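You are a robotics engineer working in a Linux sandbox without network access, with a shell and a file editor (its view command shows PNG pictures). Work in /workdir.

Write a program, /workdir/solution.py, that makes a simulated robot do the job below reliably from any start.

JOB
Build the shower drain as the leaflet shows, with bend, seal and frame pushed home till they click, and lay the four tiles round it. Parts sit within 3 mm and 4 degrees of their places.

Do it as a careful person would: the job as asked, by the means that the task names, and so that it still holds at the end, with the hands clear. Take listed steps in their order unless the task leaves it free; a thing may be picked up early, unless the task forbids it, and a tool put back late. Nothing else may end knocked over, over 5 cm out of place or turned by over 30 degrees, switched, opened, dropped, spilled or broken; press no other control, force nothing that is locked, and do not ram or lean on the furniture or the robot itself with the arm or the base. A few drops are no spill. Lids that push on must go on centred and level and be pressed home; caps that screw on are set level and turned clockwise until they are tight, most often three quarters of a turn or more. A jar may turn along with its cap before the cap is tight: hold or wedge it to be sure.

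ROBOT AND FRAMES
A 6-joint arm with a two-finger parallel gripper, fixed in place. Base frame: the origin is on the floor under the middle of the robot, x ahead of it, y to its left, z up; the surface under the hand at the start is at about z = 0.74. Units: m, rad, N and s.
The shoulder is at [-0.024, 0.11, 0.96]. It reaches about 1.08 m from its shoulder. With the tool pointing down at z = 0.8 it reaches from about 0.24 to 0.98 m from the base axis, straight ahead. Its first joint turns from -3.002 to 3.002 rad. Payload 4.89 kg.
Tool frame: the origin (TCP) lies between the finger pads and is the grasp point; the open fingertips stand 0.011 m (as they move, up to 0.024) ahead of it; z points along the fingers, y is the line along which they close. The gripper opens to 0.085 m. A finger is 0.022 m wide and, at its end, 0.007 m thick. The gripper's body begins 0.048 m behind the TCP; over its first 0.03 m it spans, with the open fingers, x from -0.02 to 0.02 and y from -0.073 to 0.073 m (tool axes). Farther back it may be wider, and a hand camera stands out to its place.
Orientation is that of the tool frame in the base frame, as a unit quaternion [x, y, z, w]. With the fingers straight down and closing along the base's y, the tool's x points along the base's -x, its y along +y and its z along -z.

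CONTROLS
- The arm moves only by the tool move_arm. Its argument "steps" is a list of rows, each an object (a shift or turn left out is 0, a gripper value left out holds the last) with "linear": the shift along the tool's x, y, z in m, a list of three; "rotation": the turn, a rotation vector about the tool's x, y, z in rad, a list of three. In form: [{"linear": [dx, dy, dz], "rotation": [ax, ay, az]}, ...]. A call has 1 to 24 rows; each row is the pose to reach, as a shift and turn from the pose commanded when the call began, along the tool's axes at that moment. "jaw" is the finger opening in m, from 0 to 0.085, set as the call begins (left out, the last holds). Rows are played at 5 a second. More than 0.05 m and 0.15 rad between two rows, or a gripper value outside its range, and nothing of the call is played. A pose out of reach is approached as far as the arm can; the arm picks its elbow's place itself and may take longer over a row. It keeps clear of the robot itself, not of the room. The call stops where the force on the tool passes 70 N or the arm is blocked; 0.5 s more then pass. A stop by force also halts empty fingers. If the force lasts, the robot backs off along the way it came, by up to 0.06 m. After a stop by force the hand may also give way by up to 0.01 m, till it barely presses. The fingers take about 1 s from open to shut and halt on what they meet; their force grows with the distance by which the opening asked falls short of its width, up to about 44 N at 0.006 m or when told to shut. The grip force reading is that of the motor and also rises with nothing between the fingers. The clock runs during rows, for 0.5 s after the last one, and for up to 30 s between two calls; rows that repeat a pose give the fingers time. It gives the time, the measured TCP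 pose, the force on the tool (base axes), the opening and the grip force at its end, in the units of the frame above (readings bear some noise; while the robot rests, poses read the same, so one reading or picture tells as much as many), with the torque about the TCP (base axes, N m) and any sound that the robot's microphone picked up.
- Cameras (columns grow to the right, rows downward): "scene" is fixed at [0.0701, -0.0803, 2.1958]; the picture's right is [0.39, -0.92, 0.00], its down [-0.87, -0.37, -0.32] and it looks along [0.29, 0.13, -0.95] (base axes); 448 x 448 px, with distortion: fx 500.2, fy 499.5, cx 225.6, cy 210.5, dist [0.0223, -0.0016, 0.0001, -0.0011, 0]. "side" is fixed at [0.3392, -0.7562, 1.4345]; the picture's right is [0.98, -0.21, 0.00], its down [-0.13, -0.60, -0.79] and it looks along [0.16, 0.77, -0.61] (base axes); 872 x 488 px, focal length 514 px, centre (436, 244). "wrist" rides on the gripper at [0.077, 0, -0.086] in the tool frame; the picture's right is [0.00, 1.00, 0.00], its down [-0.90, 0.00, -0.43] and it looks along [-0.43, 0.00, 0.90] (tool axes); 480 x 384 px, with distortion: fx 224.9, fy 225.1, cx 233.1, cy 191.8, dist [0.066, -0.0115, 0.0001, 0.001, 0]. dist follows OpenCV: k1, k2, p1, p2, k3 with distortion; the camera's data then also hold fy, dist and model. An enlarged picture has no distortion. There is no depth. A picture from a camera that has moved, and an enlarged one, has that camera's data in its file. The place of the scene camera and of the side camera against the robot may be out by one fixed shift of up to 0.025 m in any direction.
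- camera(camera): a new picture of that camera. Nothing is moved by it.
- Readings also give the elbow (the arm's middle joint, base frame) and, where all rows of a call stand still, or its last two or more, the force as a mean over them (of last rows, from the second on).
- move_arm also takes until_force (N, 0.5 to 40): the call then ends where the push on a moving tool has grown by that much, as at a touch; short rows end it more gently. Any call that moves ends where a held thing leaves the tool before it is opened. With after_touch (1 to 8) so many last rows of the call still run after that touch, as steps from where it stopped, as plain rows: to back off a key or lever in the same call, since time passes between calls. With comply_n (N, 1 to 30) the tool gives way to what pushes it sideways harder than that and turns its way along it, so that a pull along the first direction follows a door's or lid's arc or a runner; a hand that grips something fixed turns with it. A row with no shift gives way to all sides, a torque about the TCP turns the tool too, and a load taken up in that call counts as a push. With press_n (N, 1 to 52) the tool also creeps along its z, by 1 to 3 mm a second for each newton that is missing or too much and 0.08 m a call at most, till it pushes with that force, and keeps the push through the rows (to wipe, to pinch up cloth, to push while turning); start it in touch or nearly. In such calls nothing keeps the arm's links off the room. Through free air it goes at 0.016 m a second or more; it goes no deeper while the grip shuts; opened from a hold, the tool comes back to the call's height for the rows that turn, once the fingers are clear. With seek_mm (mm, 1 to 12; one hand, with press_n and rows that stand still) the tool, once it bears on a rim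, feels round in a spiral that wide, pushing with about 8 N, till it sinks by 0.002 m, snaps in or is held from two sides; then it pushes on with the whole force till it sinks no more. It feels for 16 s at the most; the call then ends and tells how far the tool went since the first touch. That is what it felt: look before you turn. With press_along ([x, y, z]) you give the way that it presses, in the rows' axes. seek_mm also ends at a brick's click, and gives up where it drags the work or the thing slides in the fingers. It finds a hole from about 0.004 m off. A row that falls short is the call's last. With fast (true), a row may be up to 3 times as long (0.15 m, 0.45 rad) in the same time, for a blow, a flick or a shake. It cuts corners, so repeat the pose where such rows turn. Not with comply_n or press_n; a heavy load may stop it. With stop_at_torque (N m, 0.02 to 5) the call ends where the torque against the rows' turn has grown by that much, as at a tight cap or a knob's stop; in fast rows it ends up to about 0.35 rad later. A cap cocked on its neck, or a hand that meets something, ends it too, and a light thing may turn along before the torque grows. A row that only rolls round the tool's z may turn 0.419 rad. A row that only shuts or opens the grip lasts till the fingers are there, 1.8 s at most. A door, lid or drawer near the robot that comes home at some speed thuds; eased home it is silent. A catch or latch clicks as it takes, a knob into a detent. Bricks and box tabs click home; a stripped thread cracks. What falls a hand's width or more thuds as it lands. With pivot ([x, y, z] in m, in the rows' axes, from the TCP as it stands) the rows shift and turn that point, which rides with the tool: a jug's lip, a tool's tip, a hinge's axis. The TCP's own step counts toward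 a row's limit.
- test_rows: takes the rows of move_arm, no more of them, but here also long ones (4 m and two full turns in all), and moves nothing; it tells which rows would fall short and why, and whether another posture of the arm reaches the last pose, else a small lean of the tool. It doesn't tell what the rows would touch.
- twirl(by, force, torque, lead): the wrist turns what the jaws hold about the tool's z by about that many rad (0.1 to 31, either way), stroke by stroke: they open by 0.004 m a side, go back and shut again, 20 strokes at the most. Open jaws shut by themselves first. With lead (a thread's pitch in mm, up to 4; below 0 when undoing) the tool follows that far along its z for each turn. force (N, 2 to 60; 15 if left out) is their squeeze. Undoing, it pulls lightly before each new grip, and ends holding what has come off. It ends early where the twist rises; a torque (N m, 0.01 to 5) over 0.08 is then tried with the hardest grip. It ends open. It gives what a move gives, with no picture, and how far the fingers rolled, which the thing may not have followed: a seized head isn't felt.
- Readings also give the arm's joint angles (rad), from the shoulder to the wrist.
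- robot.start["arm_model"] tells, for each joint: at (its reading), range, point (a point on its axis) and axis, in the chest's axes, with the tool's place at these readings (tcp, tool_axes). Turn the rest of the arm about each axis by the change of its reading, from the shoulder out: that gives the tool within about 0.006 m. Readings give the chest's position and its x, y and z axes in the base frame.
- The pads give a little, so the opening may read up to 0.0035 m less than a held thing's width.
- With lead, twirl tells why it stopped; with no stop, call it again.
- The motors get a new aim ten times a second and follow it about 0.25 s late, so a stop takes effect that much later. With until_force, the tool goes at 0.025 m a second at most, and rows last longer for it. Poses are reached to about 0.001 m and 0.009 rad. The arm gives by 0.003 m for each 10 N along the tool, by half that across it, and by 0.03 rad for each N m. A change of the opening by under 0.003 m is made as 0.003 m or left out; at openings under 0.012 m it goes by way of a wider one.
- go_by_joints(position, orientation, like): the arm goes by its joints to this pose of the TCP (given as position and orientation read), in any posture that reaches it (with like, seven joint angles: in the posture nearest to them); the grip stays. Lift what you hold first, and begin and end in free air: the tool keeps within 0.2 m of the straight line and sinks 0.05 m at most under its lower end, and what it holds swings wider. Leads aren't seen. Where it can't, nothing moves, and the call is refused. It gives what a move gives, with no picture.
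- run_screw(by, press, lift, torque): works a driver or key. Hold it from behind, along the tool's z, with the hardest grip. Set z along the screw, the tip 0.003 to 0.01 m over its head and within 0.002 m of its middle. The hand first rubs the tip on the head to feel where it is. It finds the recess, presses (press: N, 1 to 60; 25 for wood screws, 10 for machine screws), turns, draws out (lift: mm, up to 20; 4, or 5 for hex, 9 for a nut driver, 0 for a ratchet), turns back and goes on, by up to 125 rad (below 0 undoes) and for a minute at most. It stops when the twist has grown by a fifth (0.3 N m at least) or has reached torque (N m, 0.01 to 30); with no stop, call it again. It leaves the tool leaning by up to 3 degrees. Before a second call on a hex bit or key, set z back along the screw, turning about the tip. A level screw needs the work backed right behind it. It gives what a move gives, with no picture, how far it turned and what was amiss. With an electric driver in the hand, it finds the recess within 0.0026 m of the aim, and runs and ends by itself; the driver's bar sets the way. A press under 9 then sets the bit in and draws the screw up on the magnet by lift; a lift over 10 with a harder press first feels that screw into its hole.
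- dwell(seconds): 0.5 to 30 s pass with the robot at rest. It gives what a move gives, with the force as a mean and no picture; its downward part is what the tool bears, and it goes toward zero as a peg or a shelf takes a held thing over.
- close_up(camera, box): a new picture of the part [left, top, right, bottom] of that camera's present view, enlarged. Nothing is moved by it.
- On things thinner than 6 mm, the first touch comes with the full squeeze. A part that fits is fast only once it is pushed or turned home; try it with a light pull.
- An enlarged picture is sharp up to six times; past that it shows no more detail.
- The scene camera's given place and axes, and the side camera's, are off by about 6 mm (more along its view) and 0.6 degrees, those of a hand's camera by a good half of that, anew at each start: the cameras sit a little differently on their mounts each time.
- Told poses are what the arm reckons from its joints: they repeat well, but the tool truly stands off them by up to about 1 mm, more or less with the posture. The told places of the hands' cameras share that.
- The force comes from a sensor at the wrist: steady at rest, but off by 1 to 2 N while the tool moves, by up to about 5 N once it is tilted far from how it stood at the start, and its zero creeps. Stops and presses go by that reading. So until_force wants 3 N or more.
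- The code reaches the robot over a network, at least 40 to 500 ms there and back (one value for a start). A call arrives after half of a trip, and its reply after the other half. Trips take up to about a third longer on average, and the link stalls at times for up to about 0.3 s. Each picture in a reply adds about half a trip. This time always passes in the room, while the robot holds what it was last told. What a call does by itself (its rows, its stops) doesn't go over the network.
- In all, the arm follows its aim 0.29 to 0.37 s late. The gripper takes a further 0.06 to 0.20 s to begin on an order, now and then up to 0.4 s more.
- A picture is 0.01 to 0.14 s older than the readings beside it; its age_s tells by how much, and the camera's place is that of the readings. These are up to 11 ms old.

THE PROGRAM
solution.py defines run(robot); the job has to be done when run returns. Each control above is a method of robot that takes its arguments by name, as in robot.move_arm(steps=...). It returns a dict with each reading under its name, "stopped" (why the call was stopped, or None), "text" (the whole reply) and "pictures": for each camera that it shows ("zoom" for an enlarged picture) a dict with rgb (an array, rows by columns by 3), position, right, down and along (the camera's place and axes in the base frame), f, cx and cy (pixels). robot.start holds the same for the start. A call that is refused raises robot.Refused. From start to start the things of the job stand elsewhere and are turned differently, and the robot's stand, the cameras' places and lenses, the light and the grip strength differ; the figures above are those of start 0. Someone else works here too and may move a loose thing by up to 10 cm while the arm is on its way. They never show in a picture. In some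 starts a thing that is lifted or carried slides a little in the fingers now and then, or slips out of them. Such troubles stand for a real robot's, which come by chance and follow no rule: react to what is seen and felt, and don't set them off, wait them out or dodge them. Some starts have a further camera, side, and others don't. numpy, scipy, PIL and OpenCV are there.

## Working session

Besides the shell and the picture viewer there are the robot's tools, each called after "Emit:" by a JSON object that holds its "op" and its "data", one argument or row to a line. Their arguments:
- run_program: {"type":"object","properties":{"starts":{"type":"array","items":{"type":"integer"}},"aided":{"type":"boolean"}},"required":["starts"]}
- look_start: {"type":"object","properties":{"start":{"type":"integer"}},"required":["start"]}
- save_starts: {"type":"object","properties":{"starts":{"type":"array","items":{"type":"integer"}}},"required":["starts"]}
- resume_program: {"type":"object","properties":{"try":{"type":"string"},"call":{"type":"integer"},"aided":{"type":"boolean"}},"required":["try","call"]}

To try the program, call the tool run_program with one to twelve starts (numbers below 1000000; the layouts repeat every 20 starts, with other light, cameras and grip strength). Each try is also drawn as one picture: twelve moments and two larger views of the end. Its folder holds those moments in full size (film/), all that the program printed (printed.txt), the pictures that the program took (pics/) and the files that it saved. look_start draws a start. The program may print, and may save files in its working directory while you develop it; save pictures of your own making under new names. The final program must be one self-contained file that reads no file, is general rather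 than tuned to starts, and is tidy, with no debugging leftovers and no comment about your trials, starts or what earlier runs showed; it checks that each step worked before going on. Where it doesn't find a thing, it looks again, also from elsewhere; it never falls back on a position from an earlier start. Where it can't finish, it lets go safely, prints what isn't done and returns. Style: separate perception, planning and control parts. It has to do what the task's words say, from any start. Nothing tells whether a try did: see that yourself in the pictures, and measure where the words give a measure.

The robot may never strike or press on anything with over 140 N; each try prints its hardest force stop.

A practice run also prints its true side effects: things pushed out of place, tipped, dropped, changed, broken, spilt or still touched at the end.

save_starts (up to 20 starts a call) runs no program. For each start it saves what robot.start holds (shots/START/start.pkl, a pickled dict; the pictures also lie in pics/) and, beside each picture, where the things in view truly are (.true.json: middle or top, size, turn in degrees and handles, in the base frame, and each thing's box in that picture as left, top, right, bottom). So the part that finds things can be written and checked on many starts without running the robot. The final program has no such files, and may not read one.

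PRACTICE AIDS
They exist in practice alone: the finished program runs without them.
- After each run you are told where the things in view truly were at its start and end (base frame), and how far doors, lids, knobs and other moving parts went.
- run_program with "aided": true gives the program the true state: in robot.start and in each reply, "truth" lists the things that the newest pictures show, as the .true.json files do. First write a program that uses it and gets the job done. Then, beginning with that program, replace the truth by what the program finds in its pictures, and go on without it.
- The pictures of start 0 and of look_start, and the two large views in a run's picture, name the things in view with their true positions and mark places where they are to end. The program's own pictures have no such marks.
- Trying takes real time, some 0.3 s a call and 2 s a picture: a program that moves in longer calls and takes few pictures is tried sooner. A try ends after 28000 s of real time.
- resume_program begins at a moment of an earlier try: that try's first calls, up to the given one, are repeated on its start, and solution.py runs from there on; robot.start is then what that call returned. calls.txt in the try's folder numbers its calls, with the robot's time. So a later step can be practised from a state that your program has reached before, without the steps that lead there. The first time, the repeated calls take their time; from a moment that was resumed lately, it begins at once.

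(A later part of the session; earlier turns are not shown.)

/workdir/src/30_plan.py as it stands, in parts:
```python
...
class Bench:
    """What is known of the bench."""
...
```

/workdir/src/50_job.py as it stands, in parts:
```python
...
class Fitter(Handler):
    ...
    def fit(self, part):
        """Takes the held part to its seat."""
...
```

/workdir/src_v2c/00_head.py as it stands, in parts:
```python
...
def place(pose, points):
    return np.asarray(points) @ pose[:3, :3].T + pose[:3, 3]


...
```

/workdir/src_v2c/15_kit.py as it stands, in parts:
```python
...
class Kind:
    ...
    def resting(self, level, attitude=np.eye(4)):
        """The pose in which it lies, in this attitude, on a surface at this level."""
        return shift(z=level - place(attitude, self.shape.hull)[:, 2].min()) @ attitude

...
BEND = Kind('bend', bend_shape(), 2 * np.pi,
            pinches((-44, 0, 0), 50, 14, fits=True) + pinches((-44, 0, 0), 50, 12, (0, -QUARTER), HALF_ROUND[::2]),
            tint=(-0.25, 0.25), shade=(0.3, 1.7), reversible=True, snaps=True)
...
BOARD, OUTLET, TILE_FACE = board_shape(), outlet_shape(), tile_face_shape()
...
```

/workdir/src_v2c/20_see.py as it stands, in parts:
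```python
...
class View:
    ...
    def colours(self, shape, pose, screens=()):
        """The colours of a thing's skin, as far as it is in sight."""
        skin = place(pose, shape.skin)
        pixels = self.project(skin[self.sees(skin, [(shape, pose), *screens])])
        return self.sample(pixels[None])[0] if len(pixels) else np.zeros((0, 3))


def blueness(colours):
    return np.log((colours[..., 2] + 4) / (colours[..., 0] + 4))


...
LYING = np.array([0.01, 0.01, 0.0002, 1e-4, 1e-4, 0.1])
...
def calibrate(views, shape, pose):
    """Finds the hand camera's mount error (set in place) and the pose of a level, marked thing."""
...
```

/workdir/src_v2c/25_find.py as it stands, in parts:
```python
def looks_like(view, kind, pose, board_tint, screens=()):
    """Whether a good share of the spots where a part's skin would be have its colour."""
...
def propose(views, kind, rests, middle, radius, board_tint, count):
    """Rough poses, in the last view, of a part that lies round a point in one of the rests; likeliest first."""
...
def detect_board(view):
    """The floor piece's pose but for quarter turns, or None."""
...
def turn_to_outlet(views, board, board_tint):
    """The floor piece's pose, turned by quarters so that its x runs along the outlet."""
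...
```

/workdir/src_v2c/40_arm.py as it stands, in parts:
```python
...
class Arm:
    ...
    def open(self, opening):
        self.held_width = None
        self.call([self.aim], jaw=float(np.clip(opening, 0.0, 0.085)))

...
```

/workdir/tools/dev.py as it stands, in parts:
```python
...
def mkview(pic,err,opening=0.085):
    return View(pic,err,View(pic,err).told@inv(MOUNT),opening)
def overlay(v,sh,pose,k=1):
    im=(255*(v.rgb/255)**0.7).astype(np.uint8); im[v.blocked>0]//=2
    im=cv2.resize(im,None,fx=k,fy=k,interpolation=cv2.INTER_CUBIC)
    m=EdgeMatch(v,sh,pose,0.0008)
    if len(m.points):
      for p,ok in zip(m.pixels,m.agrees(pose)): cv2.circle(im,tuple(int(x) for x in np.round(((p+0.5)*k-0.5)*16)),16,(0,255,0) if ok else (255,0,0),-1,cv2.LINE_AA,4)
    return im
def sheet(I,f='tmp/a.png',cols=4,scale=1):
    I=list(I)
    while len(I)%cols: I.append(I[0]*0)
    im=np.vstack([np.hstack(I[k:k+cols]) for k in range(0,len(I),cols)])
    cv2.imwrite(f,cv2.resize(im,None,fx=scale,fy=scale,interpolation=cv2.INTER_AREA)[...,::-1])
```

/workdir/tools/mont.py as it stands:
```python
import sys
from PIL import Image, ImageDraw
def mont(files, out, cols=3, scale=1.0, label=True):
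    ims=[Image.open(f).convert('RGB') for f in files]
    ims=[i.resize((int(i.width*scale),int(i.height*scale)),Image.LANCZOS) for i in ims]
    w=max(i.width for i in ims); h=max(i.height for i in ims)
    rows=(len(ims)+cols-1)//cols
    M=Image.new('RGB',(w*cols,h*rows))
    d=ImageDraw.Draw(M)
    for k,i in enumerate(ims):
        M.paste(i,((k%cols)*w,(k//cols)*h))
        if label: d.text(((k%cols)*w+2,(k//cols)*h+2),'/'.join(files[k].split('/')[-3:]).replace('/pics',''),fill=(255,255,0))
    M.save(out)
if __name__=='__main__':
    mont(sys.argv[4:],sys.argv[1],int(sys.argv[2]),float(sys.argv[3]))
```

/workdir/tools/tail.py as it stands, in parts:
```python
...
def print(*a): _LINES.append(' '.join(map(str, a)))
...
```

```bash
cd /workdir && P=runs/026_start208/pics; python tools/mont.py tmp/a.png 3 1.3 $P/039_wrist.png $P/041_wrist.png $P/044_wrist.png $P/046_wrist.png $P/048_wrist.png $P/051_wrist.png; grep -n "def search_points" -A22 src/30_plan.py; sed -n 215,500p src/50_job.py
```

```text
419:    def search_points(self, part):
420-        """Points all over the bench, beginning where a part was last."""
421-        grid = [(x, y, 0) for x in np.arange(-0.8, 0.81, 0.2) for y in (0.2, 0.0, -0.2, -0.4)]
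422-        points = [point for point in place(self.bench.board, grid) if 0.25 < norm(point[:2]) < 1.05]
423-        start = part.seat[:3, 3] if part.pose is None else part.middle
424-        return sorted([start] + points, key=lambda point: norm((point - start)[:2]))
425-
426-    def route(self, start, goal, part, hold):
427-        """Poses from over a start to over a goal, by which the hand and a held part pass over everything."""
428-        bench = self.bench
429-        points = corners_of(hand_boxes(0.02) + [[-0.015], [0.015]])
430-        if part is not None:
431-            points = np.vstack([points, place(inv(hold), part.kind.shape.hull)])
432-        ceiling = max(bench.obstacles(part)[:, 2].max(), bench.top + 0.01)
433-
434-        def raised(tool, least=0.0):
435-            spots = place(tool, points)
436-            rise = (np.maximum(bench.ground(spots), ceiling) + 0.016 - spots[:, 2]).max()
437-            return self.linkage.drawn_in(shift(z=max(rise, least)) @ tool)
438-        start, goal = raised(start), raised(goal)
439-        hump = max((raised(tool) - tool)[2, 3] for tool in self.linkage.way(start, goal, 0.03))
440-        return [raised(start, hump), raised(goal, hump), goal] if hump > 0.003 else [start, goal]
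441-
            arm.move(shift(*0.003 * Z + (part.kind.radius + 0.02) * back) @ arm.aim, step=0.015)
        part.lost = tilt(part.pose) > 0.2
        part.pose = part.kind.resting(self.bench.level, shift(*part.pose[:2, 3]) @ spin(heading(part.pose)))

    def put_down(self):
        """Sets what is held on whatever lies below the hand."""
        if self.held:
            self.arm.feel(shift(z=self.bench.level - self.arm.aim[2, 3]) @ self.arm.aim)
            self.let_go()

    def drag(self, tool, goal, opening):
        """Sets the fingertips on a part, bears lightly on it, and takes it along to a goal."""
        arm = self.arm
        self.go_over(tool, jaw=opening)
        arm.travel(self.linkage.drawn_in(shift(z=0.02) @ tool))
        if not 0 < arm.feel(shift(z=-0.012) @ tool, force=4, step=0.002) < 0.018:
            raise Setback('the fingers did not come down on it')
        arm.bear(9)
        sunk = shift(z=arm.aim[2, 3] - tool[2, 3])
        lag = tool[:3, :3] @ (arm.DRAG_LAG * unit(place(inv(tool), goal[:3, 3])))
        arm.move(sunk @ shift(*lag) @ goal, step=0.004, rest=1)
        arm.move(self.linkage.drawn_in(shift(*0.01 * Z + lag) @ goal))

    def free(self, part):
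        """Drags a part that cannot be gripped to where it can."""
        tool, way = self.planner.choose_drag(part, self.arm.aim)
        part.pose, part.lost = shift(*way) @ part.pose, True
        self.drag(tool, shift(*way) @ tool, 0.0)

    def push_side(self, point, way, run_up, force):
        """Pushes a straight side on the floor piece along a way, up to a point, with both fingertips."""
        point = point - 0.011 * way + (0.003 + fingertip_lead(0.08)) * Z
        tool = self.handier(pointing_down(point, np.arctan2(way[1], way[0])))
        self.approach(shift(*-run_up * way) @ tool, 0.08)
        self.arm.feel(tool, force=force, step=0.003)
        self.arm.move(shift(*-0.004 * way) @ self.arm.aim)


class Fitter(Handler):
    """Does the leaflet's steps."""

    def bring(self, goal):
        """Brings the held part to over a goal, and returns the tool's pose at that goal."""
        goal = self.planner.choose_spin(self.held.kind, goal, self.hold, self.arm.aim)
        if goal is None:
            raise Setback('its place cannot be reached with this grip')
        self.go_over(goal @ self.hold @ shift(0.008))  # off the seat's edges, which look like the part's
        self.check_hold()
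        return goal @ self.hold

    def thread(self, tool, way, gap, enough, force):
        """Feeds the held part along a way from a gap before the tool pose; True once at most enough is left.

        Where it catches on an edge, it is drawn back a little and tried to the side.
        """
        arm = self.arm
        arm.travel(shift(*-gap * way) @ tool)
        left = arm.feel(tool, force=force)
        first = unit(np.cross(way, tool[:3, 1]))
        for k in range(9):
            if left <= enough:
                return True
            aside = turn(2.4 * k * way)[:3, :3] @ first * 0.0006 * np.sqrt(1 + k)
            back = shift(*-0.002 * way) @ arm.aim
            left = arm.feel(back, shift(*aside - (left + 0.002) * way) @ tool, shift(*aside) @ tool,
                            force=force, step=0.003)
        if left > enough:
            arm.move(shift(*-(gap + 0.004) * way) @ tool, step=0.008)
        return left <= enough

    def lower_in(self, part, floor, force=6.0):
        """Lowers the held part into the drain till it sits, or the fingertips are at floor over the board."""
        top = self.bench.top
        for _ in range(2):
            tool = self.bring(part.seat)
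            short = max(top + floor + 0.001 - lowest_of(finger_boxes(self.arm.opening), tool), -0.001)
            if self.thread(shift(z=short) @ tool, -Z, top + 0.014 - part.seat[2, 3] - short, 0.003, force):
                self.let_go(0.006)
                return
        raise Setback('it does not go in')

    def press_home(self):
        """Presses down what lies on top in the drain, with a fingertip on either side, till it clicks."""
        arm = self.arm
        point = place(self.bench.board, (0, 0, fingertip_lead(0.064)))
        bearing = self.linkage.bearing(pointing_down(point, 0))
        for turn_by in (0, QUARTER, -QUARTER / 2):
            tool = pointing_down(point, bearing + turn_by)
            self.go_over(tool, jaw=0.064)
            arm.move(shift(z=0.022) @ tool)
            arm.feel(shift(z=-0.002) @ tool)
            arm.press(-Z, 50)
            arm.move(shift(z=0.022) @ tool)
            if arm.clicked:
                return
        raise Setback('it did not click')

    def push_bend_home(self, part):
        """Only one of the two like sockets locks on, so a bend that goes home in silence is to be turned over."""
        arm, outward = self.arm, self.bench.board[:3, 0]
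        for rows in (14, 24):
            part.pose = arm.press(-outward, 52, rows) @ inv(self.hold)
            if part.clicked or arm.clicked:
                self.let_go(0.016)
                return
        went_home = part.offset[0] < 0.005
        arm.move(shift(*0.034 * outward) @ part.seat @ self.hold, step=0.004)
        self.set_aside()
        part.upside_down = went_home
        raise Setback('it did not click')

    def fit_bend(self, part):
        arm, inward = self.arm, -self.bench.board[:3, 0]
        before = self.bring(shift(*-0.034 * inward) @ part.seat)
        arm.move(shift(z=0.055) @ before)
        if arm.feel(before, step=0.005) > 0:
            self.bench.doubt_near(part, 0.2)
            raise Setback('something lies in front of the outlet')
        for _ in range(2):
            arm.travel(shift(*-0.034 * inward) @ part.seat @ self.hold)
            self.check_hold()
            if self.thread(part.seat @ self.hold, inward, 0.03, 0.019, 10):
                self.push_bend_home(part)
                return
        raise Setback('it does not go on the outlet')

    def fit_grate(self, part):
        """Dips one corner into the frame, slides it against the rim there, and lays the grate flat."""
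        arm, frame = self.arm, self.bench.part(FRAME)
        seat = part.seat @ shift(*frame.offset[:2]) @ spin(frame.twist)
        tool = self.bring(seat)
        corner = seat[:3, 0] + seat[:3, 1]
        dipped = turned_about(seat[:3, 3], 0.035 * np.cross(Z, corner)) @ tool
        arm.travel(shift(*0.014 * Z - 0.0015 * corner) @ dipped)
        arm.feel(shift(*0.0055 * Z - 0.0015 * corner) @ dipped, step=0.002)
        arm.move(shift(*0.0055 * Z + 0.0012 * corner) @ dipped, shift(*0.0035 * Z + 0.0012 * corner) @ dipped,
                 shift(*0.0015 * Z + 0.0012 * corner) @ tool, step=0.0008)
        arm.feel(shift(*-0.001 * Z + 0.0005 * corner) @ tool, step=0.001)
        self.let_go()

    def lay_tile(self, part):
        """Sets the tile down with room for a finger between it and the frame, then slides it in."""
        arm, inward = self.arm, part.seat[:3, 1]
        tool = self.bring(shift(*-0.014 * inward) @ part.seat)
        arm.travel(shift(z=0.016) @ tool)
        if arm.feel(shift(z=-0.001) @ tool, step=0.003) > 0.007:
            raise Setback('it does not come down on the floor piece')
        self.let_go(0.005)
        self.push_side(part.seat[:3, 3] - 0.025 * inward, inward, 0.02, 8)
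        part.pose = shift(*0.014 * inward) @ part.pose

    def nudge_tile(self, part):
        """Drags a tile onto its place, with the fingers turned so that they are stiff along most of the way."""
        along, across, _ = np.abs(part.offset)
        opening, yaw = (0.03, 0) if along > max(across, 0.05 * abs(part.twist)) else (0.08, QUARTER)
        tool = self.handier(part.pose @ pointing_down((0.01 + fingertip_lead(opening)) * Z, yaw))
        goal = part.seat @ spin(heading(inv(part.seat) @ part.pose) - part.twist)
        self.drag(tool, goal @ inv(part.pose) @ tool, opening)
        part.pose = goal

    def fit(self, part):
        """Takes the held part to its seat."""
        if part.kind is BEND:
            self.fit_bend(part)
        elif part.kind in (SEAL, FRAME):
            self.lower_in(part, 0.0, 12.0 if part.kind is FRAME else 6.0)
        elif part.kind in (CUP, SIEVE):
            self.lower_in(part, -0.02)
        elif part.kind is DIP_TUBE:
            self.lower_in(part, 0.003)
        elif part.kind is GRATE:
            self.fit_grate(part)
        else:
            self.lay_tile(part)

    def settle(self, part):
        """Corrects a part that is nearly at its seat without lifting it; False if that will not do."""
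        aside, height = norm(part.offset[:2]), part.offset[2]
        if part.kind is BEND and part.within(0.024, 30) and norm(place(inv(part.seat), part.pose[:3, 3])[1:]) < 0.005:
            grip = self.planner.choose_grip(part, self.arm.aim)
            if grip is None:
                raise Setback('the fingers cannot get at it')
            self.grasp(part, grip)
            self.arm.move(part.seat @ shift(part.offset[0]) @ self.hold, step=0.002)
            self.push_bend_home(part)
        elif part.kind is FRAME and aside < 0.003 and tilt(part.pose) < 0.06 and abs(part.twist) > 0.04:
            force = 25 if part.clicked else 12
            for way in self.bench.board[:3, :2].T:
                self.push_side(self.bench.board[:3, 3] - 0.044 * way + height * Z, way, 0.033, force)
        elif part.kind in (SEAL, FRAME) and aside < 0.005 and height < 0.015 and tilt(part.pose) < 0.2:
            self.press_home()
        elif part.kind in TILES and part.within(0.025, 15) and height < 0.002:
            self.nudge_tile(part)
        else:
            return False
        part.corrections += 1
        return True

    def shift_part(self, part, to_seat):
        """Takes a part to its seat or out of the way; one that lies badly is first turned or dragged."""
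        grip = self.planner.choose_grip(part, self.arm.aim)
        if grip is None:
            self.free(part)
            return
        self.pick_up(part, grip)
        if to_seat and grip.fits:
            self.fit(part)
        else:
            self.set_aside()

    def empty_hand(self):
        if self.held and self.arm.holds():
            self.set_aside()
        elif self.held:
            self.let_go()

    def advance(self, part):
        """Looks where a part is, and takes it one step further unless it is home."""
        self.empty_hand()
        seen = []
        while lost := [other for other in self.bench.parts if other.lost]:
            self.locate(lost[0])
            seen.append(lost[0])
        blocking = self.bench.in_way_of_bend() if part.kind is BEND and not part.within(0.024, 30) else []
        target = blocking[0] if blocking else part
        if target not in seen:
            self.locate(target)
        if target is not part:
            self.shift_part(target, False)
        elif part.is_home() and self.arm.popped:
            self.arm.popped = False
            self.press_home()
        elif part.is_home():
            part.done = True
        elif not self.settle(part):
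            self.shift_part(part, True)

    def install(self, part):
        part.done = False
        for _ in range(16):
            self.arm.clicked = False
            try:
                self.advance(part)
            except Setback as setback:
                print(f'{part.kind.name}: {setback}')
            part.clicked = (part.clicked or self.arm.clicked) and not self.arm.popped
            if part.done:
                return
        if self.held or part.lost or not part.within(0.004, 5):
            raise Defeat(f'the {part.kind.name} could not be fitted')

    def build(self):
        self.find_board()
        self.take_stock()
        for part in self.bench.parts:
            self.install(part)
        for part in self.bench.parts:
            if part.kind in (BEND, GRATE) + TILES:
                part.corrections += 3
                self.install(part)

    def finish(self):
        """Lets go of whatever is held, takes the hand clear, and tells what is left to do."""
        if self.bench is None:
            print('Not done: all steps')
            return
        for step in (self.empty_hand, self.put_down, lambda: self.go_over(shift(z=0.1) @ self.arm.aim)):
            with suppress(Setback):
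                step()
        left = [part.kind.name for part in self.bench.parts if not part.done]
        print('Not done: ' + ', '.join(left) if left else 'The drain is built and the tiles are laid.')


def run(robot):
    fitter = Fitter(robot)
    try:
        fitter.build()
    except (Setback, Defeat) as reason:
        print(f'Stopping: {reason}')
    fitter.finish()
```

View /workdir/tmp/a.png

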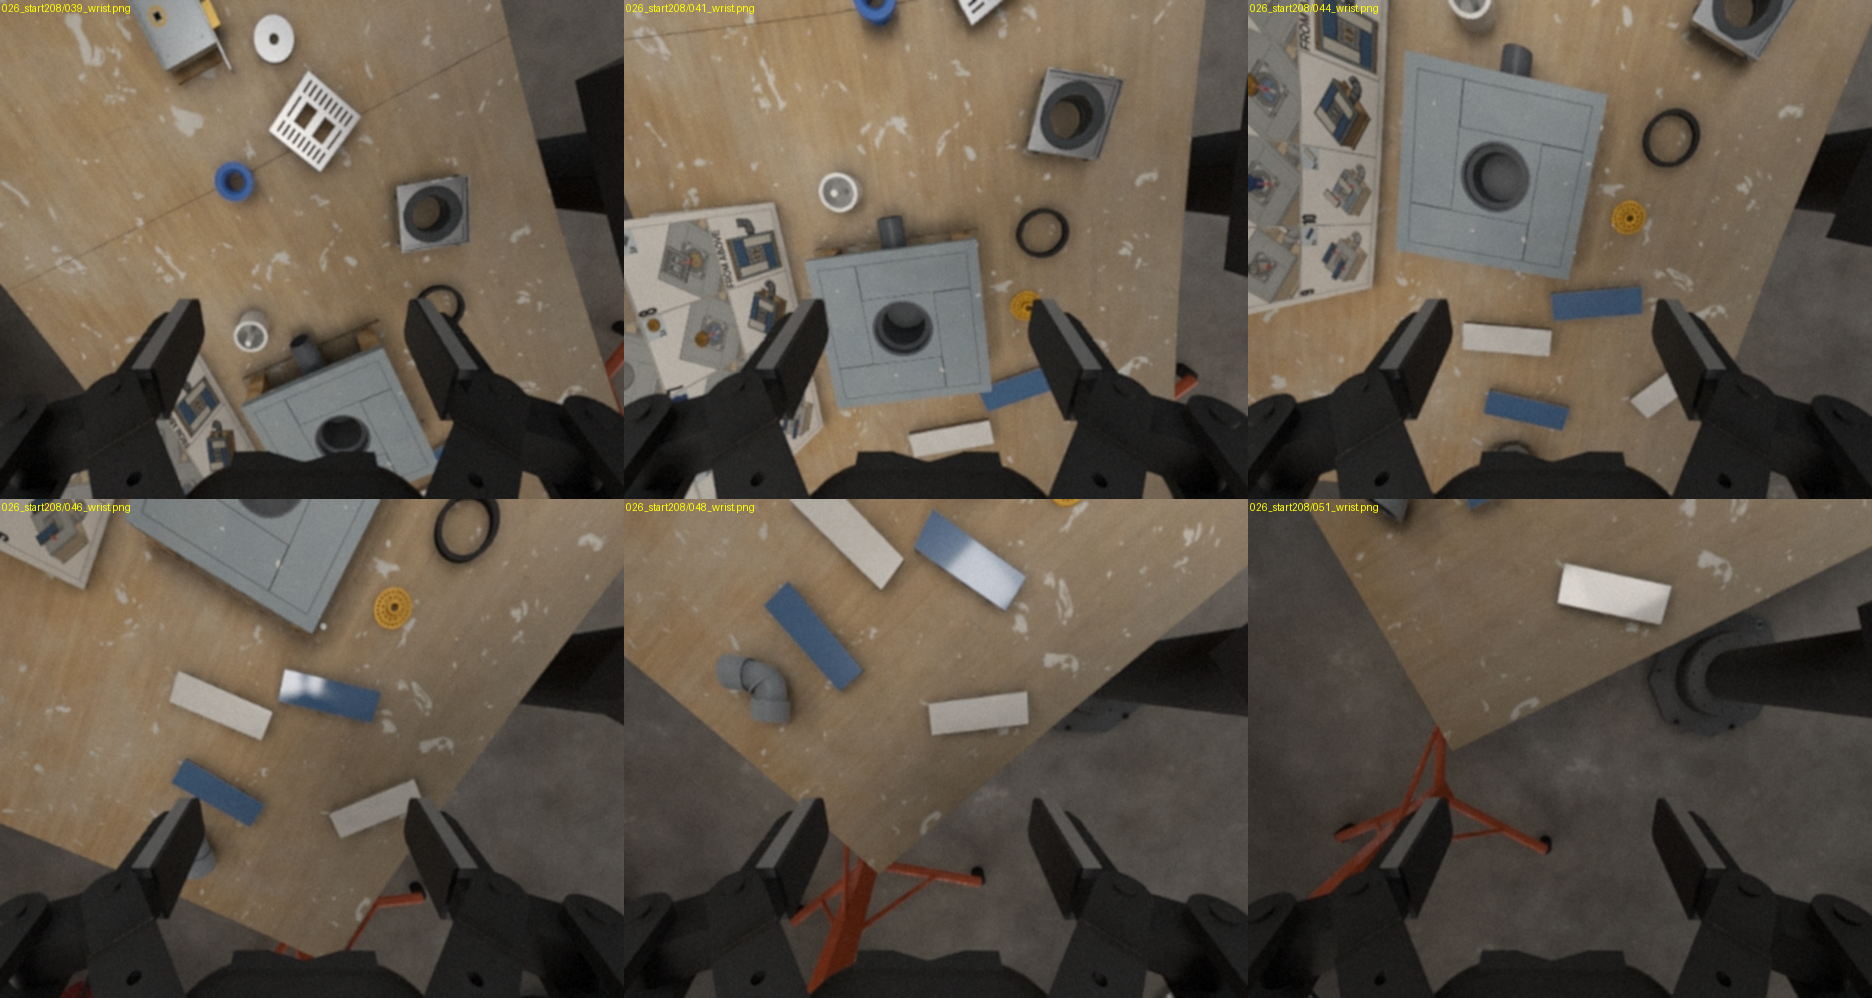

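```bash
cd /workdir && cat tools/dev.py; sed -n 1,279p src/20_see.py; cat runs/026_start208/pics/048_wrist.json
```

```text
import glob,pickle,json,time,sys
exec(''.join(open(f).read() for f in sorted(glob.glob('/workdir/src/[0-8]*.py'))))
np.set_printoptions(precision=4,suppress=True,linewidth=170)
MOUNT=shift(0.077,0,-0.086); MOUNT[:3,:3]=np.array([[0,1,0],[-0.903,0,-0.429],[-0.429,0,0.903]]).T
def mkview(pic,err,opening=0.085):
    return View(pic,err,View(pic,err).told@inv(MOUNT),opening)
def overlay(v,sh,pose,k=1):
    im=(255*(v.rgb/255)**0.7).astype(np.uint8); im[v.blocked>0]//=2
    im=cv2.resize(im,None,fx=k,fy=k,interpolation=cv2.INTER_CUBIC)
    m=EdgeMatch(v,sh,pose,0.0008)
    if len(m.points):
      for p,ok in zip(m.pixels,m.agrees(pose)): cv2.circle(im,tuple(int(x) for x in np.round(((p+0.5)*k-0.5)*16)),16,(0,255,0) if ok else (255,0,0),-1,cv2.LINE_AA,4)
    return im
def sheet(I,f='tmp/a.png',cols=4,scale=1):
    I=list(I)
    while len(I)%cols: I.append(I[0]*0)
    im=np.vstack([np.hstack(I[k:k+cols]) for k in range(0,len(I),cols)])
    cv2.imwrite(f,cv2.resize(im,None,fx=scale,fy=scale,interpolation=cv2.INTER_AREA)[...,::-1])
# ======================================================================================
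# Perception
# ======================================================================================

class View:
    """A picture with its camera. The mount error is shared by all views of the hand camera."""

    def __init__(self, picture, mount_error, tool=None, opening=0.0):
        self.rgb = np.asarray(picture['rgb'], np.float32)
        self.size = np.array(self.rgb.shape[1::-1])
        self.focal = np.array([picture['f'], picture.get('fy', picture['f'])])
        self.centre = np.array([picture['cx'], picture['cy']]) - 0.5
        self.dist = np.array(picture.get('dist', np.zeros(5)), float)
        axes = np.column_stack([picture['right'], picture['down'], picture['along']])
        self.told = shift(*picture['position']) @ turn(Rotation.from_matrix(axes).as_rotvec())
        self.mount_error = mount_error
        self.tool = tool
        self.brightness = np.median(self.rgb[:self.size[1] * 3 // 5:4, ::4])
        self.blocked = np.zeros(self.rgb.shape[:2], np.uint8)
        if tool is not None:
            self.block_fingers(opening)

    @property
    def pose(self):
        return self.told @ shift(*self.mount_error[:3]) @ turn(self.mount_error[3:])

    @property
    def eye(self):
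        return self.pose[:3, 3]

    def block_fingers(self, opening):
        margin = 0.001 if self.mount_error.any() else 0.005
        for box in finger_boxes(opening) + [[-margin], [margin]]:
            pixels = self.project(place(self.tool, corners_of(box[None])))
            cv2.fillConvexPoly(self.blocked, cv2.convexHull(pixels.round().astype(np.int32)), 1)

    def project(self, points):
        pose = self.pose
        local = (points - pose[:3, 3]) @ pose[:3, :3]
        x, y = np.moveaxis(local[..., :2] / np.maximum(local[..., 2:], 0.01), -1, 0)
        k1, k2, p1, p2, k3 = self.dist
        square = np.minimum(x * x + y * y, 3)
        gain = 1 + square * (k1 + square * (k2 + square * k3))
        bent = np.stack([x * gain + 2 * p1 * x * y + p2 * (square + 2 * x * x),
                         y * gain + 2 * p2 * x * y + p1 * (square + 2 * y * y)], -1)
        return self.centre + self.focal * bent

    def shows(self, pixels):
        within = ((pixels > 3) & (pixels < self.size - 4)).all(-1)
        index = np.clip(pixels, 0, self.size - 1).astype(int)
        return within & (self.blocked[index[..., 1], index[..., 0]] == 0)

    def sample(self, pixels):
        pixels = np.clip(pixels, -1, self.size).astype(np.float32)
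        return cv2.remap(self.rgb, pixels, None, cv2.INTER_LINEAR, borderMode=cv2.BORDER_REPLICATE)

    def scale_at(self, point):
        """Pixels per metre."""
        return self.focal[0] / norm(point - self.eye)

    def from_above(self, xs, ys, height):
        """The picture laid on a level plane (indexed by x, then y), and where it is valid."""
        pixels = self.project(np.stack(np.meshgrid(xs, ys, [height], indexing='ij'), -1)[:, :, 0])
        return self.sample(pixels), self.shows(pixels)

    def sees(self, points, screens):
        """Which points lie in the picture and behind none of the screens (each a shape and its pose)."""
        seen = self.shows(self.project(points))
        for shape, pose in screens:
            seen &= ~shape.hides(place(inv(pose), points), place(inv(pose), self.eye))
        return seen

    def colours(self, shape, pose, screens=()):
        """The colours of a thing's skin, as far as it is in sight."""
        skin = place(pose, shape.skin)
        pixels = self.project(skin[self.sees(skin, [(shape, pose), *screens])])
        return self.sample(pixels[None])[0] if len(pixels) else np.zeros((0, 3))


def blueness(colours):
    return np.log((colours[..., 2] + 4) / (colours[..., 0] + 4))


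class EdgeMatch:
    """A shape's edge points in one view, each with the picture's edges found across it."""

    FAR = 30.0
    NO_EDGE = 1000.0

    def __init__(self, view, shape, pose, reach, screens=()):
        self.view = view
        points, tangents, weights = shape.edges_seen_from(place(inv(pose), view.eye))
        seen = view.sees(place(pose, points), screens)
        self.in_sight = seen.mean() if len(seen) else 0.0
        self.points, self.weights = points[seen], weights[seen]
        self.pixels = view.project(place(pose, self.points))
        self.ways = unit(view.project(place(pose, self.points + 1e-4 * tangents[seen])) - self.pixels)
        self.normals = self.ways[:, ::-1] * [-1, 1]
        self.scale = view.scale_at(pose[:3, 3])
        self.reach = max(2.5, reach * self.scale)
        self.found = self.scan(shape.drawn) if seen.any() else np.zeros((0, 1))
        if shape.plain and seen.any():
            self.found[self.uneven_towards(place(pose, shape.points.mean(0)))] = self.NO_EDGE

    def scan(self, drawn):
        """The offsets in pixels of the strongest steps (or dark lines) along each normal."""
        offsets = np.arange(-self.reach - 3, self.reach + 3.1, 0.5)
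        spots = self.pixels[:, None] + offsets[:, None] * self.normals[:, None]
        profile = sum(self.view.sample(spots + k * self.ways[:, None]) for k in (-1.5, -0.5, 0.5, 1.5)) / 4
        if drawn:
            strength = 4 * ndimage.gaussian_filter1d(profile.mean(2), 2, axis=1, order=2, truncate=6)
        else:
            strength = 2 * norm(ndimage.gaussian_filter1d(profile, 1.5, axis=1, order=1), axis=2) / np.sqrt(3)
        contrast = strength / (ndimage.gaussian_filter1d(profile.mean(2), 4, axis=1) + 25)
        before, here, after = strength[:, :-2], strength[:, 1:-1], strength[:, 2:]
        peak = (here > before) & (here >= after) & (np.abs(offsets[1:-1]) <= self.reach)
        merit = contrast[:, 1:-1] * peak
        peak &= (merit > (0.012 if drawn else 0.022)) & (merit > 0.2 * merit.max(1, keepdims=True))
        exact = offsets[1:-1] + 0.25 * (before - after) / np.minimum(before - 2 * here + after, -1e-6)
        best = np.argsort(-merit, axis=1)[:, :4]
        return np.take_along_axis(np.where(peak, exact, self.NO_EDGE), best, axis=1)

    def uneven_towards(self, middle):
        """Which of the edges found have another colour next to them than farther towards the middle."""
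        inward = np.sign(((self.view.project(middle) - self.pixels) * self.normals).sum(1, keepdims=True))
        offsets = [self.found + inward * depth * self.scale for depth in (0.0015, 0.005)]
        near, far = (self.view.sample(self.pixels[:, None] + at[..., None] * self.normals[:, None]) for at in offsets)
        return np.abs(np.log((near + 10) / (far + 10))).max(2) > 0.2

    def misses(self, pose):
        """How far, in pixels, each edge point lies from the nearest edge in the picture."""
        moved = ((self.view.project(place(pose, self.points)) - self.pixels) * self.normals).sum(1)
        gaps = moved[:, None] - self.found
        return np.clip(gaps[np.arange(len(gaps)), np.abs(gaps).argmin(1)], -self.FAR, self.FAR)

    def agrees(self, pose):
        return np.abs(self.misses(pose)) < max(0.9, 0.0005 * self.scale)


def support_of(matches, pose):
    """The share of the edges in sight that the pictures bear out."""
    total = sum(match.weights.sum() for match in matches)
    return sum(match.weights @ match.agrees(pose) for match in matches) / max(total, 1e-9)


@dataclass
class Sighting:
    pose: np.ndarray
    support: float
    in_sight: float  # the share of the edges that lie in the picture and clear of the fingers


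def clearest(sightings):
    return max(sightings, key=lambda found: found.support)


def solve(matches, pose_of, spread, values):
    """The values, held to zero by their spread, whose pose lays the most edges on the pictures'."""
    gains = 0.5 * np.sqrt(np.concatenate([match.weights for match in matches]))

    def residuals(scaled, softness):
        pose = pose_of(scaled * spread)
        gaps = np.concatenate([match.misses(pose) for match in matches])
        return np.concatenate([gains * gaps / np.hypot(gaps, softness), scaled])
    for share in (0.7, 0.3):
        values = least_squares(residuals, values / spread, args=[share * matches[0].reach], max_nfev=12).x * spread
    return values


LYING = np.array([0.01, 0.01, 0.0002, 1e-4, 1e-4, 0.1])
HELD_FAST = np.array([0.001, 0.0006, 0.0001, 0.015, 0.002, 0.015])
SLID = np.array([0.004, 0.0006, 0.004, 0.03, 0.1, 0.02])
LOOSE = np.array([0.005, 0.005, 0.005, 0.1, 0.1, 0.1])


def fit(views, shape, pose, spread=LYING, reach=0.004, screens=(), axes=np.eye(3)):
    """Moves a pose till the shape's edges lie on those in the pictures.

    The spread tells how far it may be off, as shifts along and turns about the axes.
    """
    middle = place(pose, shape.points.mean(0))

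    def moved(change):
        return shift(*axes @ change[:3]) @ turned_about(middle, axes @ change[3:]) @ pose

    change = np.zeros(6)
    for span in (reach, reach / 2, 0.0008):
        matches = [EdgeMatch(view, shape, moved(change), span, screens) for view in views]
        if sum(len(match.points) for match in matches) < 12:
            return Sighting(pose, 0.0, 0.0)
        change = solve(matches, moved, spread, change)
    return Sighting(moved(change), support_of(matches, moved(change)), np.mean([match.in_sight for match in matches]))


def calibrate(views, shape, pose):
    """Finds the hand camera's mount error (set in place) and the pose of a level, marked thing."""
    mount_error = views[0].mount_error
    spread = np.array([0.02, 0.02, 0.02, 0.05, 0.005, 0.005, 0.005, 0.01, 0.01, 0.01])

    def adopt(values):
        mount_error[:] = values[4:]
        return shift(*values[:3]) @ pose @ spin(values[3])

    values = np.r_[np.zeros(4), mount_error]
    for span in (0.014, 0.005, 0.002, 0.001):
        matches = [EdgeMatch(view, shape, adopt(values), span) for view in views]
        values = solve(matches, adopt, spread, values)
    found = adopt(values)
    return Sighting(found, min(support_of([match], found) for match in matches), 1.0)


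class EdgeMap:
    """How strongly a picture, laid on a level plane, shows an edge of each direction."""

    DIRECTIONS = 12
    CELL = 48

    def __init__(self, view, middle, radius, height, step):
        self.view, self.height, self.step = view, height, step
        self.xs, self.ys = (np.arange(m - radius, m + radius, step) for m in middle[:2])
        fine = int(np.clip(np.ceil(step * view.scale_at(np.r_[middle[:2], height]) - 0.2), 1, 4))
        within = (np.arange(fine) - (fine - 1) / 2) * step / fine
        picture, valid = view.from_above((self.xs[:, None] + within).ravel(),
                                         (self.ys[:, None] + within).ravel(), height)
        picture = np.log(cv2.resize(picture, (len(self.ys), len(self.xs)), interpolation=cv2.INTER_AREA) + 20)
        self.valid = ndimage.binary_erosion(valid[::fine, ::fine])
        dx, dy = (cv2.Sobel(picture, cv2.CV_32F, *order) / 8 for order in ((0, 1), (1, 0)))
        angles = np.arange(self.DIRECTIONS) * np.pi / self.DIRECTIONS
        across = np.array([norm(dy * np.float32(np.cos(a)) - dx * np.float32(np.sin(a)), axis=2) for a in angles])
        excess = np.maximum(across - 1.5 * np.roll(across, self.DIRECTIONS // 2, axis=0) - 0.015, 0)
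        strength = np.where(self.valid, 255 * excess / (excess + 0.06), 40).astype(np.uint8)
        self.strength = strength // 2 + ndimage.maximum_filter(strength, (1, 3, 3)) // 2

    def rate(self, shape, pose, shifts):
        """The scores of a shape in a pose, after each of the shifts."""
        eye = self.view.eye
        points, tangents, weights = shape.edges_seen_from(place(inv(pose), eye))
        rays = place(pose, [points, points + 1e-4 * tangents])[:, None] + shifts[:, None] - eye
        at, ahead = eye[:2] + rays[..., :2] * (self.height - eye[2]) / rays[..., 2:]
        dx, dy = np.moveaxis(ahead - at, -1, 0)
        layers = np.round(np.arctan2(dy, dx) * self.DIRECTIONS / np.pi).astype(int) % self.DIRECTIONS
        cells = np.clip(np.round((at - [self.xs[0], self.ys[0]]) / self.step), 0, np.subtract(self.valid.shape, 1))
        i, j = np.moveaxis(cells.astype(int), -1, 0)
        return self.strength[layers, i, j] @ weights / (255 * weights.sum())

    def search(self, shape, rest, period, count):
        """The best scores and poses of a shape that lies as in the pose rest, shifted and spun anyhow."""
        points, tangents, weights = shape.edges_seen_from(place(inv(rest), rest[:3, 3] + [0.02, 0.01, 3]))
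        thin = np.searchsorted(np.cumsum(weights), (np.arange(120) + 0.5) / 120 * weights.sum())
        rest = shift(*-place(rest, points).mean(0)[:2]) @ rest
        points, tangents = place(rest, points[thin]), tangents[thin] @ rest[:3, :3].T
        rise = points[:, 2:] - self.height
        extent = norm(points[:, :2], axis=1).max()
        yaws = np.linspace(0, period, max(1, round(period * extent / (2.2 * self.step))), endpoint=False)
        pad = int((extent + 3 * np.abs(rise).max()) / self.step) + 2
        padded = np.pad(self.strength, ((0, 0), (pad, pad + self.CELL), (pad, pad + self.CELL)))
        windows = np.lib.stride_tricks.sliding_window_view(padded, (self.CELL, self.CELL), axis=(1, 2))
        outlines = [place(spin(yaw), points)[:, :2] for yaw in yaws]
        angles = np.arctan2(tangents[:, 1], tangents[:, 0]) + yaws[:, None]
        layers = np.round(angles * self.DIRECTIONS / np.pi).astype(int) % self.DIRECTIONS
        score, best_yaw = np.zeros((2, len(self.xs) + self.CELL, len(self.ys) + self.CELL))
        eye = self.view.eye
        for i in range(0, len(self.xs), self.CELL):
            for j in range(0, len(self.ys), self.CELL):
                cell = np.s_[i:i + self.CELL, j:j + self.CELL]
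                if not self.valid[cell].any():
                    continue
                slant = ([self.xs[cell[0]].mean(), self.ys[cell[1]].mean()] - eye[:2]) / (eye[2] - self.height)
                sums = []
                for outline, layer in zip(outlines, layers):
                    at = np.round((outline + rise * np.clip(slant, -2, 2)) / self.step).astype(int) + pad
                    sums.append(windows[layer, at[:, 0] + i, at[:, 1] + j].sum(0, dtype=np.uint16))
                score[cell], best_yaw[cell] = np.max(sums, 0), yaws[np.argmax(sums, 0)]
        score = score[:len(self.xs), :len(self.ys)] * self.valid / (255 * len(points))
        peaks = np.argwhere((score == ndimage.maximum_filter(score, int(0.03 / self.step))) & (score > 0.2))
        peaks = sorted(map(tuple, peaks), key=lambda at: -score[at])[:count]
        return [(score[i, j], shift(self.xs[i], self.ys[j]) @ spin(best_yaw[i, j]) @ rest) for i, j in peaks]


{"position": [0.4269, 0.4494, 1.2095], "right": [-0.6874, -0.7263, -0.0011], "down": [-0.7047, 0.6664, 0.2434], "along": [-0.1761, 0.1681, -0.9699], "f": 224.9, "cx": 233.1, "cy": 191.8, "fy": 225.1, "dist": [0.066, -0.0115, 0.0001, 0.001, 0], "model": "radial", "age_s": 0.016}
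```

```bash
cd /workdir && sed -n 120,262p src/30_plan.py; sed -n 425,502p runs/026_start208/calls.txt | awk '{printf "%s:%s%s ", $1,$2,substr($4,1,2)}'; echo; ls runs/026_start208/pics | grep png | tail -32 | tr '\n' ' '
```

```text
@dataclass(eq=False)
class Part:
    kind: Kind
    seat: np.ndarray  # where it belongs
    pose: np.ndarray = None  # where it was last seen or let go
    lost: bool = True  # it has not been seen since it may have moved
    upside_down: bool = False  # known to be so, though it does not show
    clicked: bool = False
    done: bool = False
    corrections: int = 0
    tried_grips: list = field(default_factory=list)

    @property
    def hull(self):
        return place(self.pose, self.kind.shape.hull)

    @property
    def middle(self):
        return place(self.pose, self.kind.middle)

    @property
    def offset(self):
        """The way from its seat to it, in the seat's axes."""
        return place(inv(self.seat), self.middle) - self.kind.middle

    @property
    def twist(self):
        return wrap(heading(inv(self.seat) @ self.pose), self.kind.period) if self.kind.period else 0.0

    def within(self, distance, degrees):
        """Whether it is this near to its seat."""
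        return norm(self.offset) < distance and np.hypot(tilt(self.pose), self.twist) < np.radians(degrees)

    def is_home(self):
        """Nothing guides the tiles or squares the frame, so they are held to less than the limit at first."""
        at_first = 0.5 if self.kind in TILES else 0.7 if self.kind is FRAME else 0.9
        share = min(at_first + 0.1 * self.corrections, 0.9)
        return self.within(0.003 * share, 4 * share) and (self.clicked or not self.kind.snaps)


@dataclass(eq=False)
class Grip:
    tool: np.ndarray
    pinch: Pinch
    fits: bool  # whether the part can go to its seat with it
    cost: float


class Bench:
    """What is known of the bench."""

    def __init__(self, board, tint):
        self.board, self.tint = board, tint
        self.top = board[2, 3]
        self.level = self.top - BOARD_HEIGHT
        self.parts = [Part(kind, board @ seat) for kind, seat in LEAFLET]
        self.outlet = place(board @ OUTLET_PLACE, OUTLET.hull)
        self.fixed = np.vstack([place(board, BOARD.hull), self.outlet])
        self.grate_rest = np.zeros((0, 3))
        self.views = []

    def part(self, kind):
        return next(part for part in self.parts if part.kind is kind)

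    def others(self, part):
        return [other for other in self.parts if other is not part and other.pose is not None]

    def obstacles(self, part):
        return np.vstack([self.fixed] + [other.hull for other in self.others(part)])

    def screens(self, part):
        """What may hide a part from the camera."""
        frame = self.part(FRAME)
        fitted = [(FRAME.shape, frame.pose)] if frame.done and part is not frame else []
        return [(BOARD, self.board), (OUTLET, self.board @ OUTLET_PLACE)] + fitted

    def over_board(self, point, margin=0.0):
        return np.abs(place(inv(self.board), point)[:2]).max() < 0.12 + margin

    def ground(self, points):
        """The height, under each point, of the bench or of the leaflet that leans behind the floor piece."""
        along, behind, _ = place(inv(self.board), points).T
        return self.level + np.clip(1.37 * (behind - 0.125), 0, 0.28) * (np.abs(along) < 0.29)

    def allows(self, part, pose):
        """Whether a part can be there: borne by something, inside nothing, and not its twin."""
        hull = place(pose, part.kind.shape.hull)
        height = hull[:, 2].min() - self.level
        borne = (height < 0.025 or (hull[:, 2] < self.ground(hull)).any()
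                 or KDTree(self.obstacles(part)).query(hull)[0].min() < 0.007)
        sunk = BOARD.contains(place(inv(self.board), hull) + ring(2.5, 2.5, count=4)[:, None]).all(0).mean()
        probes = 0.003 * np.vstack([np.eye(3), -np.eye(3)])[:, None]
        pierced = any(part.kind.shape.contains(place(inv(pose), other.hull) + probes).all(0).any()
                      for other in self.others(part) if other.done)
        twins = [other for other in self.others(part) if other.kind is part.kind or other.done and other.kind in TILES]
        taken = part.kind in TILES and any(norm(twin.middle - place(pose, TILE.middle)) < 0.008 for twin in twins)
        return height > -0.004 and borne and sunk < 0.04 and not pierced and not taken

    def rests(self, kind, point, flat):
        """The ways in which a part may lie round a point, on the bench or on other things: flat, or anyhow."""
        heights = (0, 0.01, 0.02, 0.042, BOARD_HEIGHT, BOARD_HEIGHT + 0.01) if flat else (0, 0.025, 0.06, BOARD_HEIGHT)
        attitudes = kind.attitudes(np.pi if flat else np.pi / 12)
        return [kind.resting(self.level + height, attitude) for attitude in attitudes
                for height in heights if height < 0.05 or self.over_board(point, 0.17)]

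    def levelled(self, kind, pose):
        """The pose, set straight if it stands upright on the bench or on the floor piece; else None."""
        for height in kind.stands_on + (BOARD_HEIGHT,):
            upright = kind.resting(self.level + height, spin(heading(pose)))
            way = place(pose, kind.middle) - place(upright, kind.middle)
            if tilt(pose) < 0.08 and abs(way[2]) < 0.0025:
                return shift(*way[:2]) @ upright
        return None

    def note(self, part, pose):
        """Records a sighting. A tile that was taken for one of the other colour hands over its old record."""
        for other in self.others(part):
            if part.kind in TILES and other.kind in TILES and norm((other.pose - pose)[:3, 3]) < 0.008:
                other.pose, other.lost = part.pose, part.lost
        if part.kind is BEND and (tilt(pose) > QUARTER) != part.upside_down:
            pose = pose @ SOCKETS_SWAPPED
        part.pose, part.lost = pose, False
        if part.kind is GRATE and abs(pose[2, 3] - self.level - max(GRATE.stands_on)) < 0.003:
            self.grate_rest = part.hull

    def doubt_near(self, part, distance):
        """Counts the loose parts round a part's seat as lost."""
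        for other in self.others(part):
            other.lost |= not other.done and apart(other.pose, part.seat) < distance

    def bend_room(self):
        """The points that the bend and the fingers round it pass on their way onto the outlet."""
        seat = self.part(BEND).seat
        fingers = [(x, y, 0) for x in np.arange(-0.06, -0.025, 0.005) for y in np.arange(-0.046, 0.05, 0.004)]
        points = np.vstack([BEND.shape.hull, fingers])
        return np.vstack([place(seat @ shift(x), points) for x in np.arange(0, 0.036, 0.007)])

    def in_way_of_bend(self):
        """The parts that have to go before the bend can be fitted; the outermost comes first."""
        room = self.bend_room()
        blocking = [part for part in self.others(self.part(BEND)) if level_gap(part.hull, room) < 0.008]
        return sorted(blocking, key=lambda part: -norm(part.middle - self.outlet.mean(0)))
425:1350.4mo 426:1351.5mo 427:1355.4mo 428:1356.8mo 429:1358.2mo 430:1359.6mo 431:1359.7cl 432:1361.6mo 433:1363.1mo 434:1365.7mo 435:1367.8mo 436:1369.2mo 437:1370.5mo 438:1373.8mo 439:1373.9cl 440:1378.2mo 441:1380.4mo 442:1381.6mo 443:1382.5mo 444:1386.2mo 445:1387.6mo 446:1389.9mo 447:1392.0mo 448:1393.0mo 449:1394.1mo 450:1395.6mo 451:1395.7cl 452:1397.5mo 453:1397.6cl 454:1411.9mo 455:1412.0cl 456:1414.0mo 457:1415.5mo 458:1418.0mo 459:1420.0mo 460:1421.3mo 461:1422.6mo 462:1425.8mo 463:1425.9cl 464:1430.6mo 465:1432.6mo 466:1434.3mo 467:1435.3mo 468:1439.0mo 469:1440.3mo 470:1442.8mo 471:1445.0mo 472:1445.9mo 473:1447.0mo 474:1448.5mo 475:1448.6cl 476:1450.4mo 477:1450.5cl 478:1462.6mo 479:1462.8cl 480:1464.6mo 481:1464.7cl 482:1472.8mo 483:1472.9cl 484:1474.7mo 485:1474.8cl 486:1477.3mo 487:1477.5cl 488:1479.2mo 489:1479.3cl 490:1483.0mo 491:1483.1cl 492:1484.9mo 493:1485.0cl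 494:1492.8mo 495:1492.9cl 496:1494.7mo 497:1494.8cl 498:1502.8mo 499:1502.8cl 500:1504.6mo 501:1504.7cl 502:1516.0mo 
397_zoom.png 399_zoom.png 401_zoom.png 409_zoom.png 421_zoom.png 423_zoom.png 425_zoom.png 434_zoom.png 446_zoom.png 448_zoom.png 450_zoom.png 458_zoom.png 469_zoom.png 477_zoom.png 489_zoom.png 491_zoom.png 493_zoom.png 501_zoom.png 514_zoom.png 516_zoom.png 518_zoom.png 520_zoom.png 522_zoom.png 524_zoom.png 526_zoom.png 528_zoom.png 530_zoom.png 532_zoom.png 534_zoom.png 536_zoom.png 538_zoom.png 540_zoom.png 
```

```bash
cd /workdir && cat > tools/stock.py <<'E'
exec(open('/workdir/tools/dev.py').read())
import os
from PIL import Image
def pic(f):
    d=json.load(open(f[:-4]+'.json')); d['rgb']=np.array(Image.open(f).convert('RGB')); return d
def load(run):
    F=sorted(glob.glob(f'/workdir/runs/{run}/pics/*.png')); F=[f for f in F if '/000_' not in f]
    k=next(i for i,f in enumerate(F) if 'zoom' in f); F=F[:k]
    c=f'/workdir/tmp/cal_{run}.pkl'
    err=np.zeros(6)
    if os.path.exists(c): board,tint,e=pickle.load(open(c,'rb')); err[:]=e
    else:
        board=detect_board(mkview(pic(F[-20]),err))
        views=[mkview(pic(f),err) for f in F[-19:-11]]
        found=calibrate(views,BOARD,board)
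        views+=[mkview(pic(f),err) for f in F[-11:-7]]
        found=calibrate(views,BOARD,found.pose)
        tint=np.median(blueness(np.vstack([v.colours(BOARD,found.pose) for v in views])))
        board=turn_to_outlet(views,found.pose,tint)
        pickle.dump((board,tint,err.copy()),open(c,'wb'))
    b=Bench(board,tint); b.views=[mkview(pic(f),err) for f in F[-7:]]
    return b,err
E
cat > tmp/t30.py <<'E'
exec(open('/workdir/tools/stock.py').read())
b,err=load('026_start208'); print(b.board[:3,3],b.tint,err)
kind=BEND
rests=[kind.resting(b.level+h) for h in kind.stands_on]
I=[]
for i,view in enumerate(b.views):
    for g in propose([view],kind,rests,view.eye,0.42,b.tint,4):
        f=fit([view],kind.shape,g,LYING,0.005)
        print(i,place(f.pose,kind.middle),round(f.support,2),round(f.in_sight,2),looks_like(view,kind,f.pose,b.tint))
        if norm(place(f.pose,kind.middle)[:2]-[.584,.645])<.03: I.append(overlay(view,kind.shape,f.pose,3))
if I: sheet(I,cols=1)
E
python tmp/t30.py; head -c 900 shots/8/pics/000_scene.true.json
P=runs/026_start208/pics; python tools/mont.py tmp/b.png 4 1.0 $P/450_zoom.png $P/458_zoom.png $P/469_zoom.png $P/477_zoom.png $P/425_zoom.png $P/434_zoom.png $P/446_zoom.png $P/489_zoom.png
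```

```text
[0.6807 0.127  0.823 ] 0.04508038 [ 0.0001  0.0004 -0.0038  0.0042 -0.0035 -0.002 ]
0 [ 0.5127 -0.3237  0.766 ] 0.47 1.0 False
0 [ 0.5097 -0.3368  0.766 ] 0.54 1.0 True
0 [ 0.5288 -0.3626  0.766 ] 0.38 1.0 True
0 [ 0.4059 -0.1302  0.766 ] 0.6 0.6 True
1 [ 0.5162 -0.321   0.766 ] 0.68 1.0 True
1 [ 0.4072 -0.1391  0.766 ] 0.46 1.0 True
1 [ 0.4863 -0.3266  0.766 ] 0.38 1.0 True
1 [ 0.625  -0.4735  0.766 ] 0.29 1.0 True
2 [ 0.8901 -0.0161  0.766 ] 0.48 1.0 True
2 [ 0.4165 -0.1305  0.766 ] 0.37 1.0 True
2 [0.9021 0.0015 0.766 ] 0.43 1.0 True
2 [0.6975 0.1463 0.766 ] 0.41 1.0 True
3 [0.8875 0.0197 0.766 ] 0.38 1.0 True
3 [0.8942 0.0744 0.766 ] 0.32 1.0 True
3 [0.9218 0.1009 0.766 ] 0.36 1.0 True
3 [0.899  0.0531 0.766 ] 0.32 1.0 True
4 [0.8816 0.3015 0.766 ] 0.32 1.0 True
5 [0.3105 0.4222 0.766 ] 0.36 1.0 True
5 [0.3644 0.4478 0.766 ] 0.31 1.0 True
6 [0.1891 0.3924 0.766 ] 0.41 1.0 True
6 [0.3562 0.4499 0.766 ] 0.25 1.0 True
6 [0.3002 0.4279 0.766 ] 0.25 1.0 True
6 [0.326  0.4104 0.766 ] 0.29 1.0 True
{"time_s": 0.0, "things": [{"name": "trap cup", "centre": [0.745, -0.078, 0.772], "size": [0.055, 0.055, 0.065], "yaw": -51.0, "tilt": 0, "foot_top_z": [0.74, 0.805], "box": [235, 83, 255, 108]}, {"name": "dip tube", "centre": [0.652, -0.303, 0.761], "size": [0.055, 0.055, 0.042], "yaw": 171.0, "tilt": 0, "foot_top_z": [0.74, 0.782]}, {"name": "hair sieve", "centre": [0.476, 0.153, 0.746], "size": [0.054, 0.054, 0.012], "yaw": 48.0, "tilt": 0, "foot_top_z": [0.74, 0.752], "box": [259, 208, 279, 227]}, {"name": "drain grate", "centre": [0.514, -0.325, 0.76], "size": [0.094, 0.094, 0.005], "yaw": -63.0, "tilt": 0, "foot_top_z": [0.758, 0.763], "box": [360, 70, 384, 101]}, {"name": "blue floor tile", "centre": [0.578, 0.536, 0.745], "size": [0.153, 0.05, 0.01], "yaw": -4.0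, "tilt": 0, "foot_top_z": [0.74, 0.75], "box": [111, 278, 169, 335]}, {"name": "white floor tile", "centre": [0.635, 0.
```

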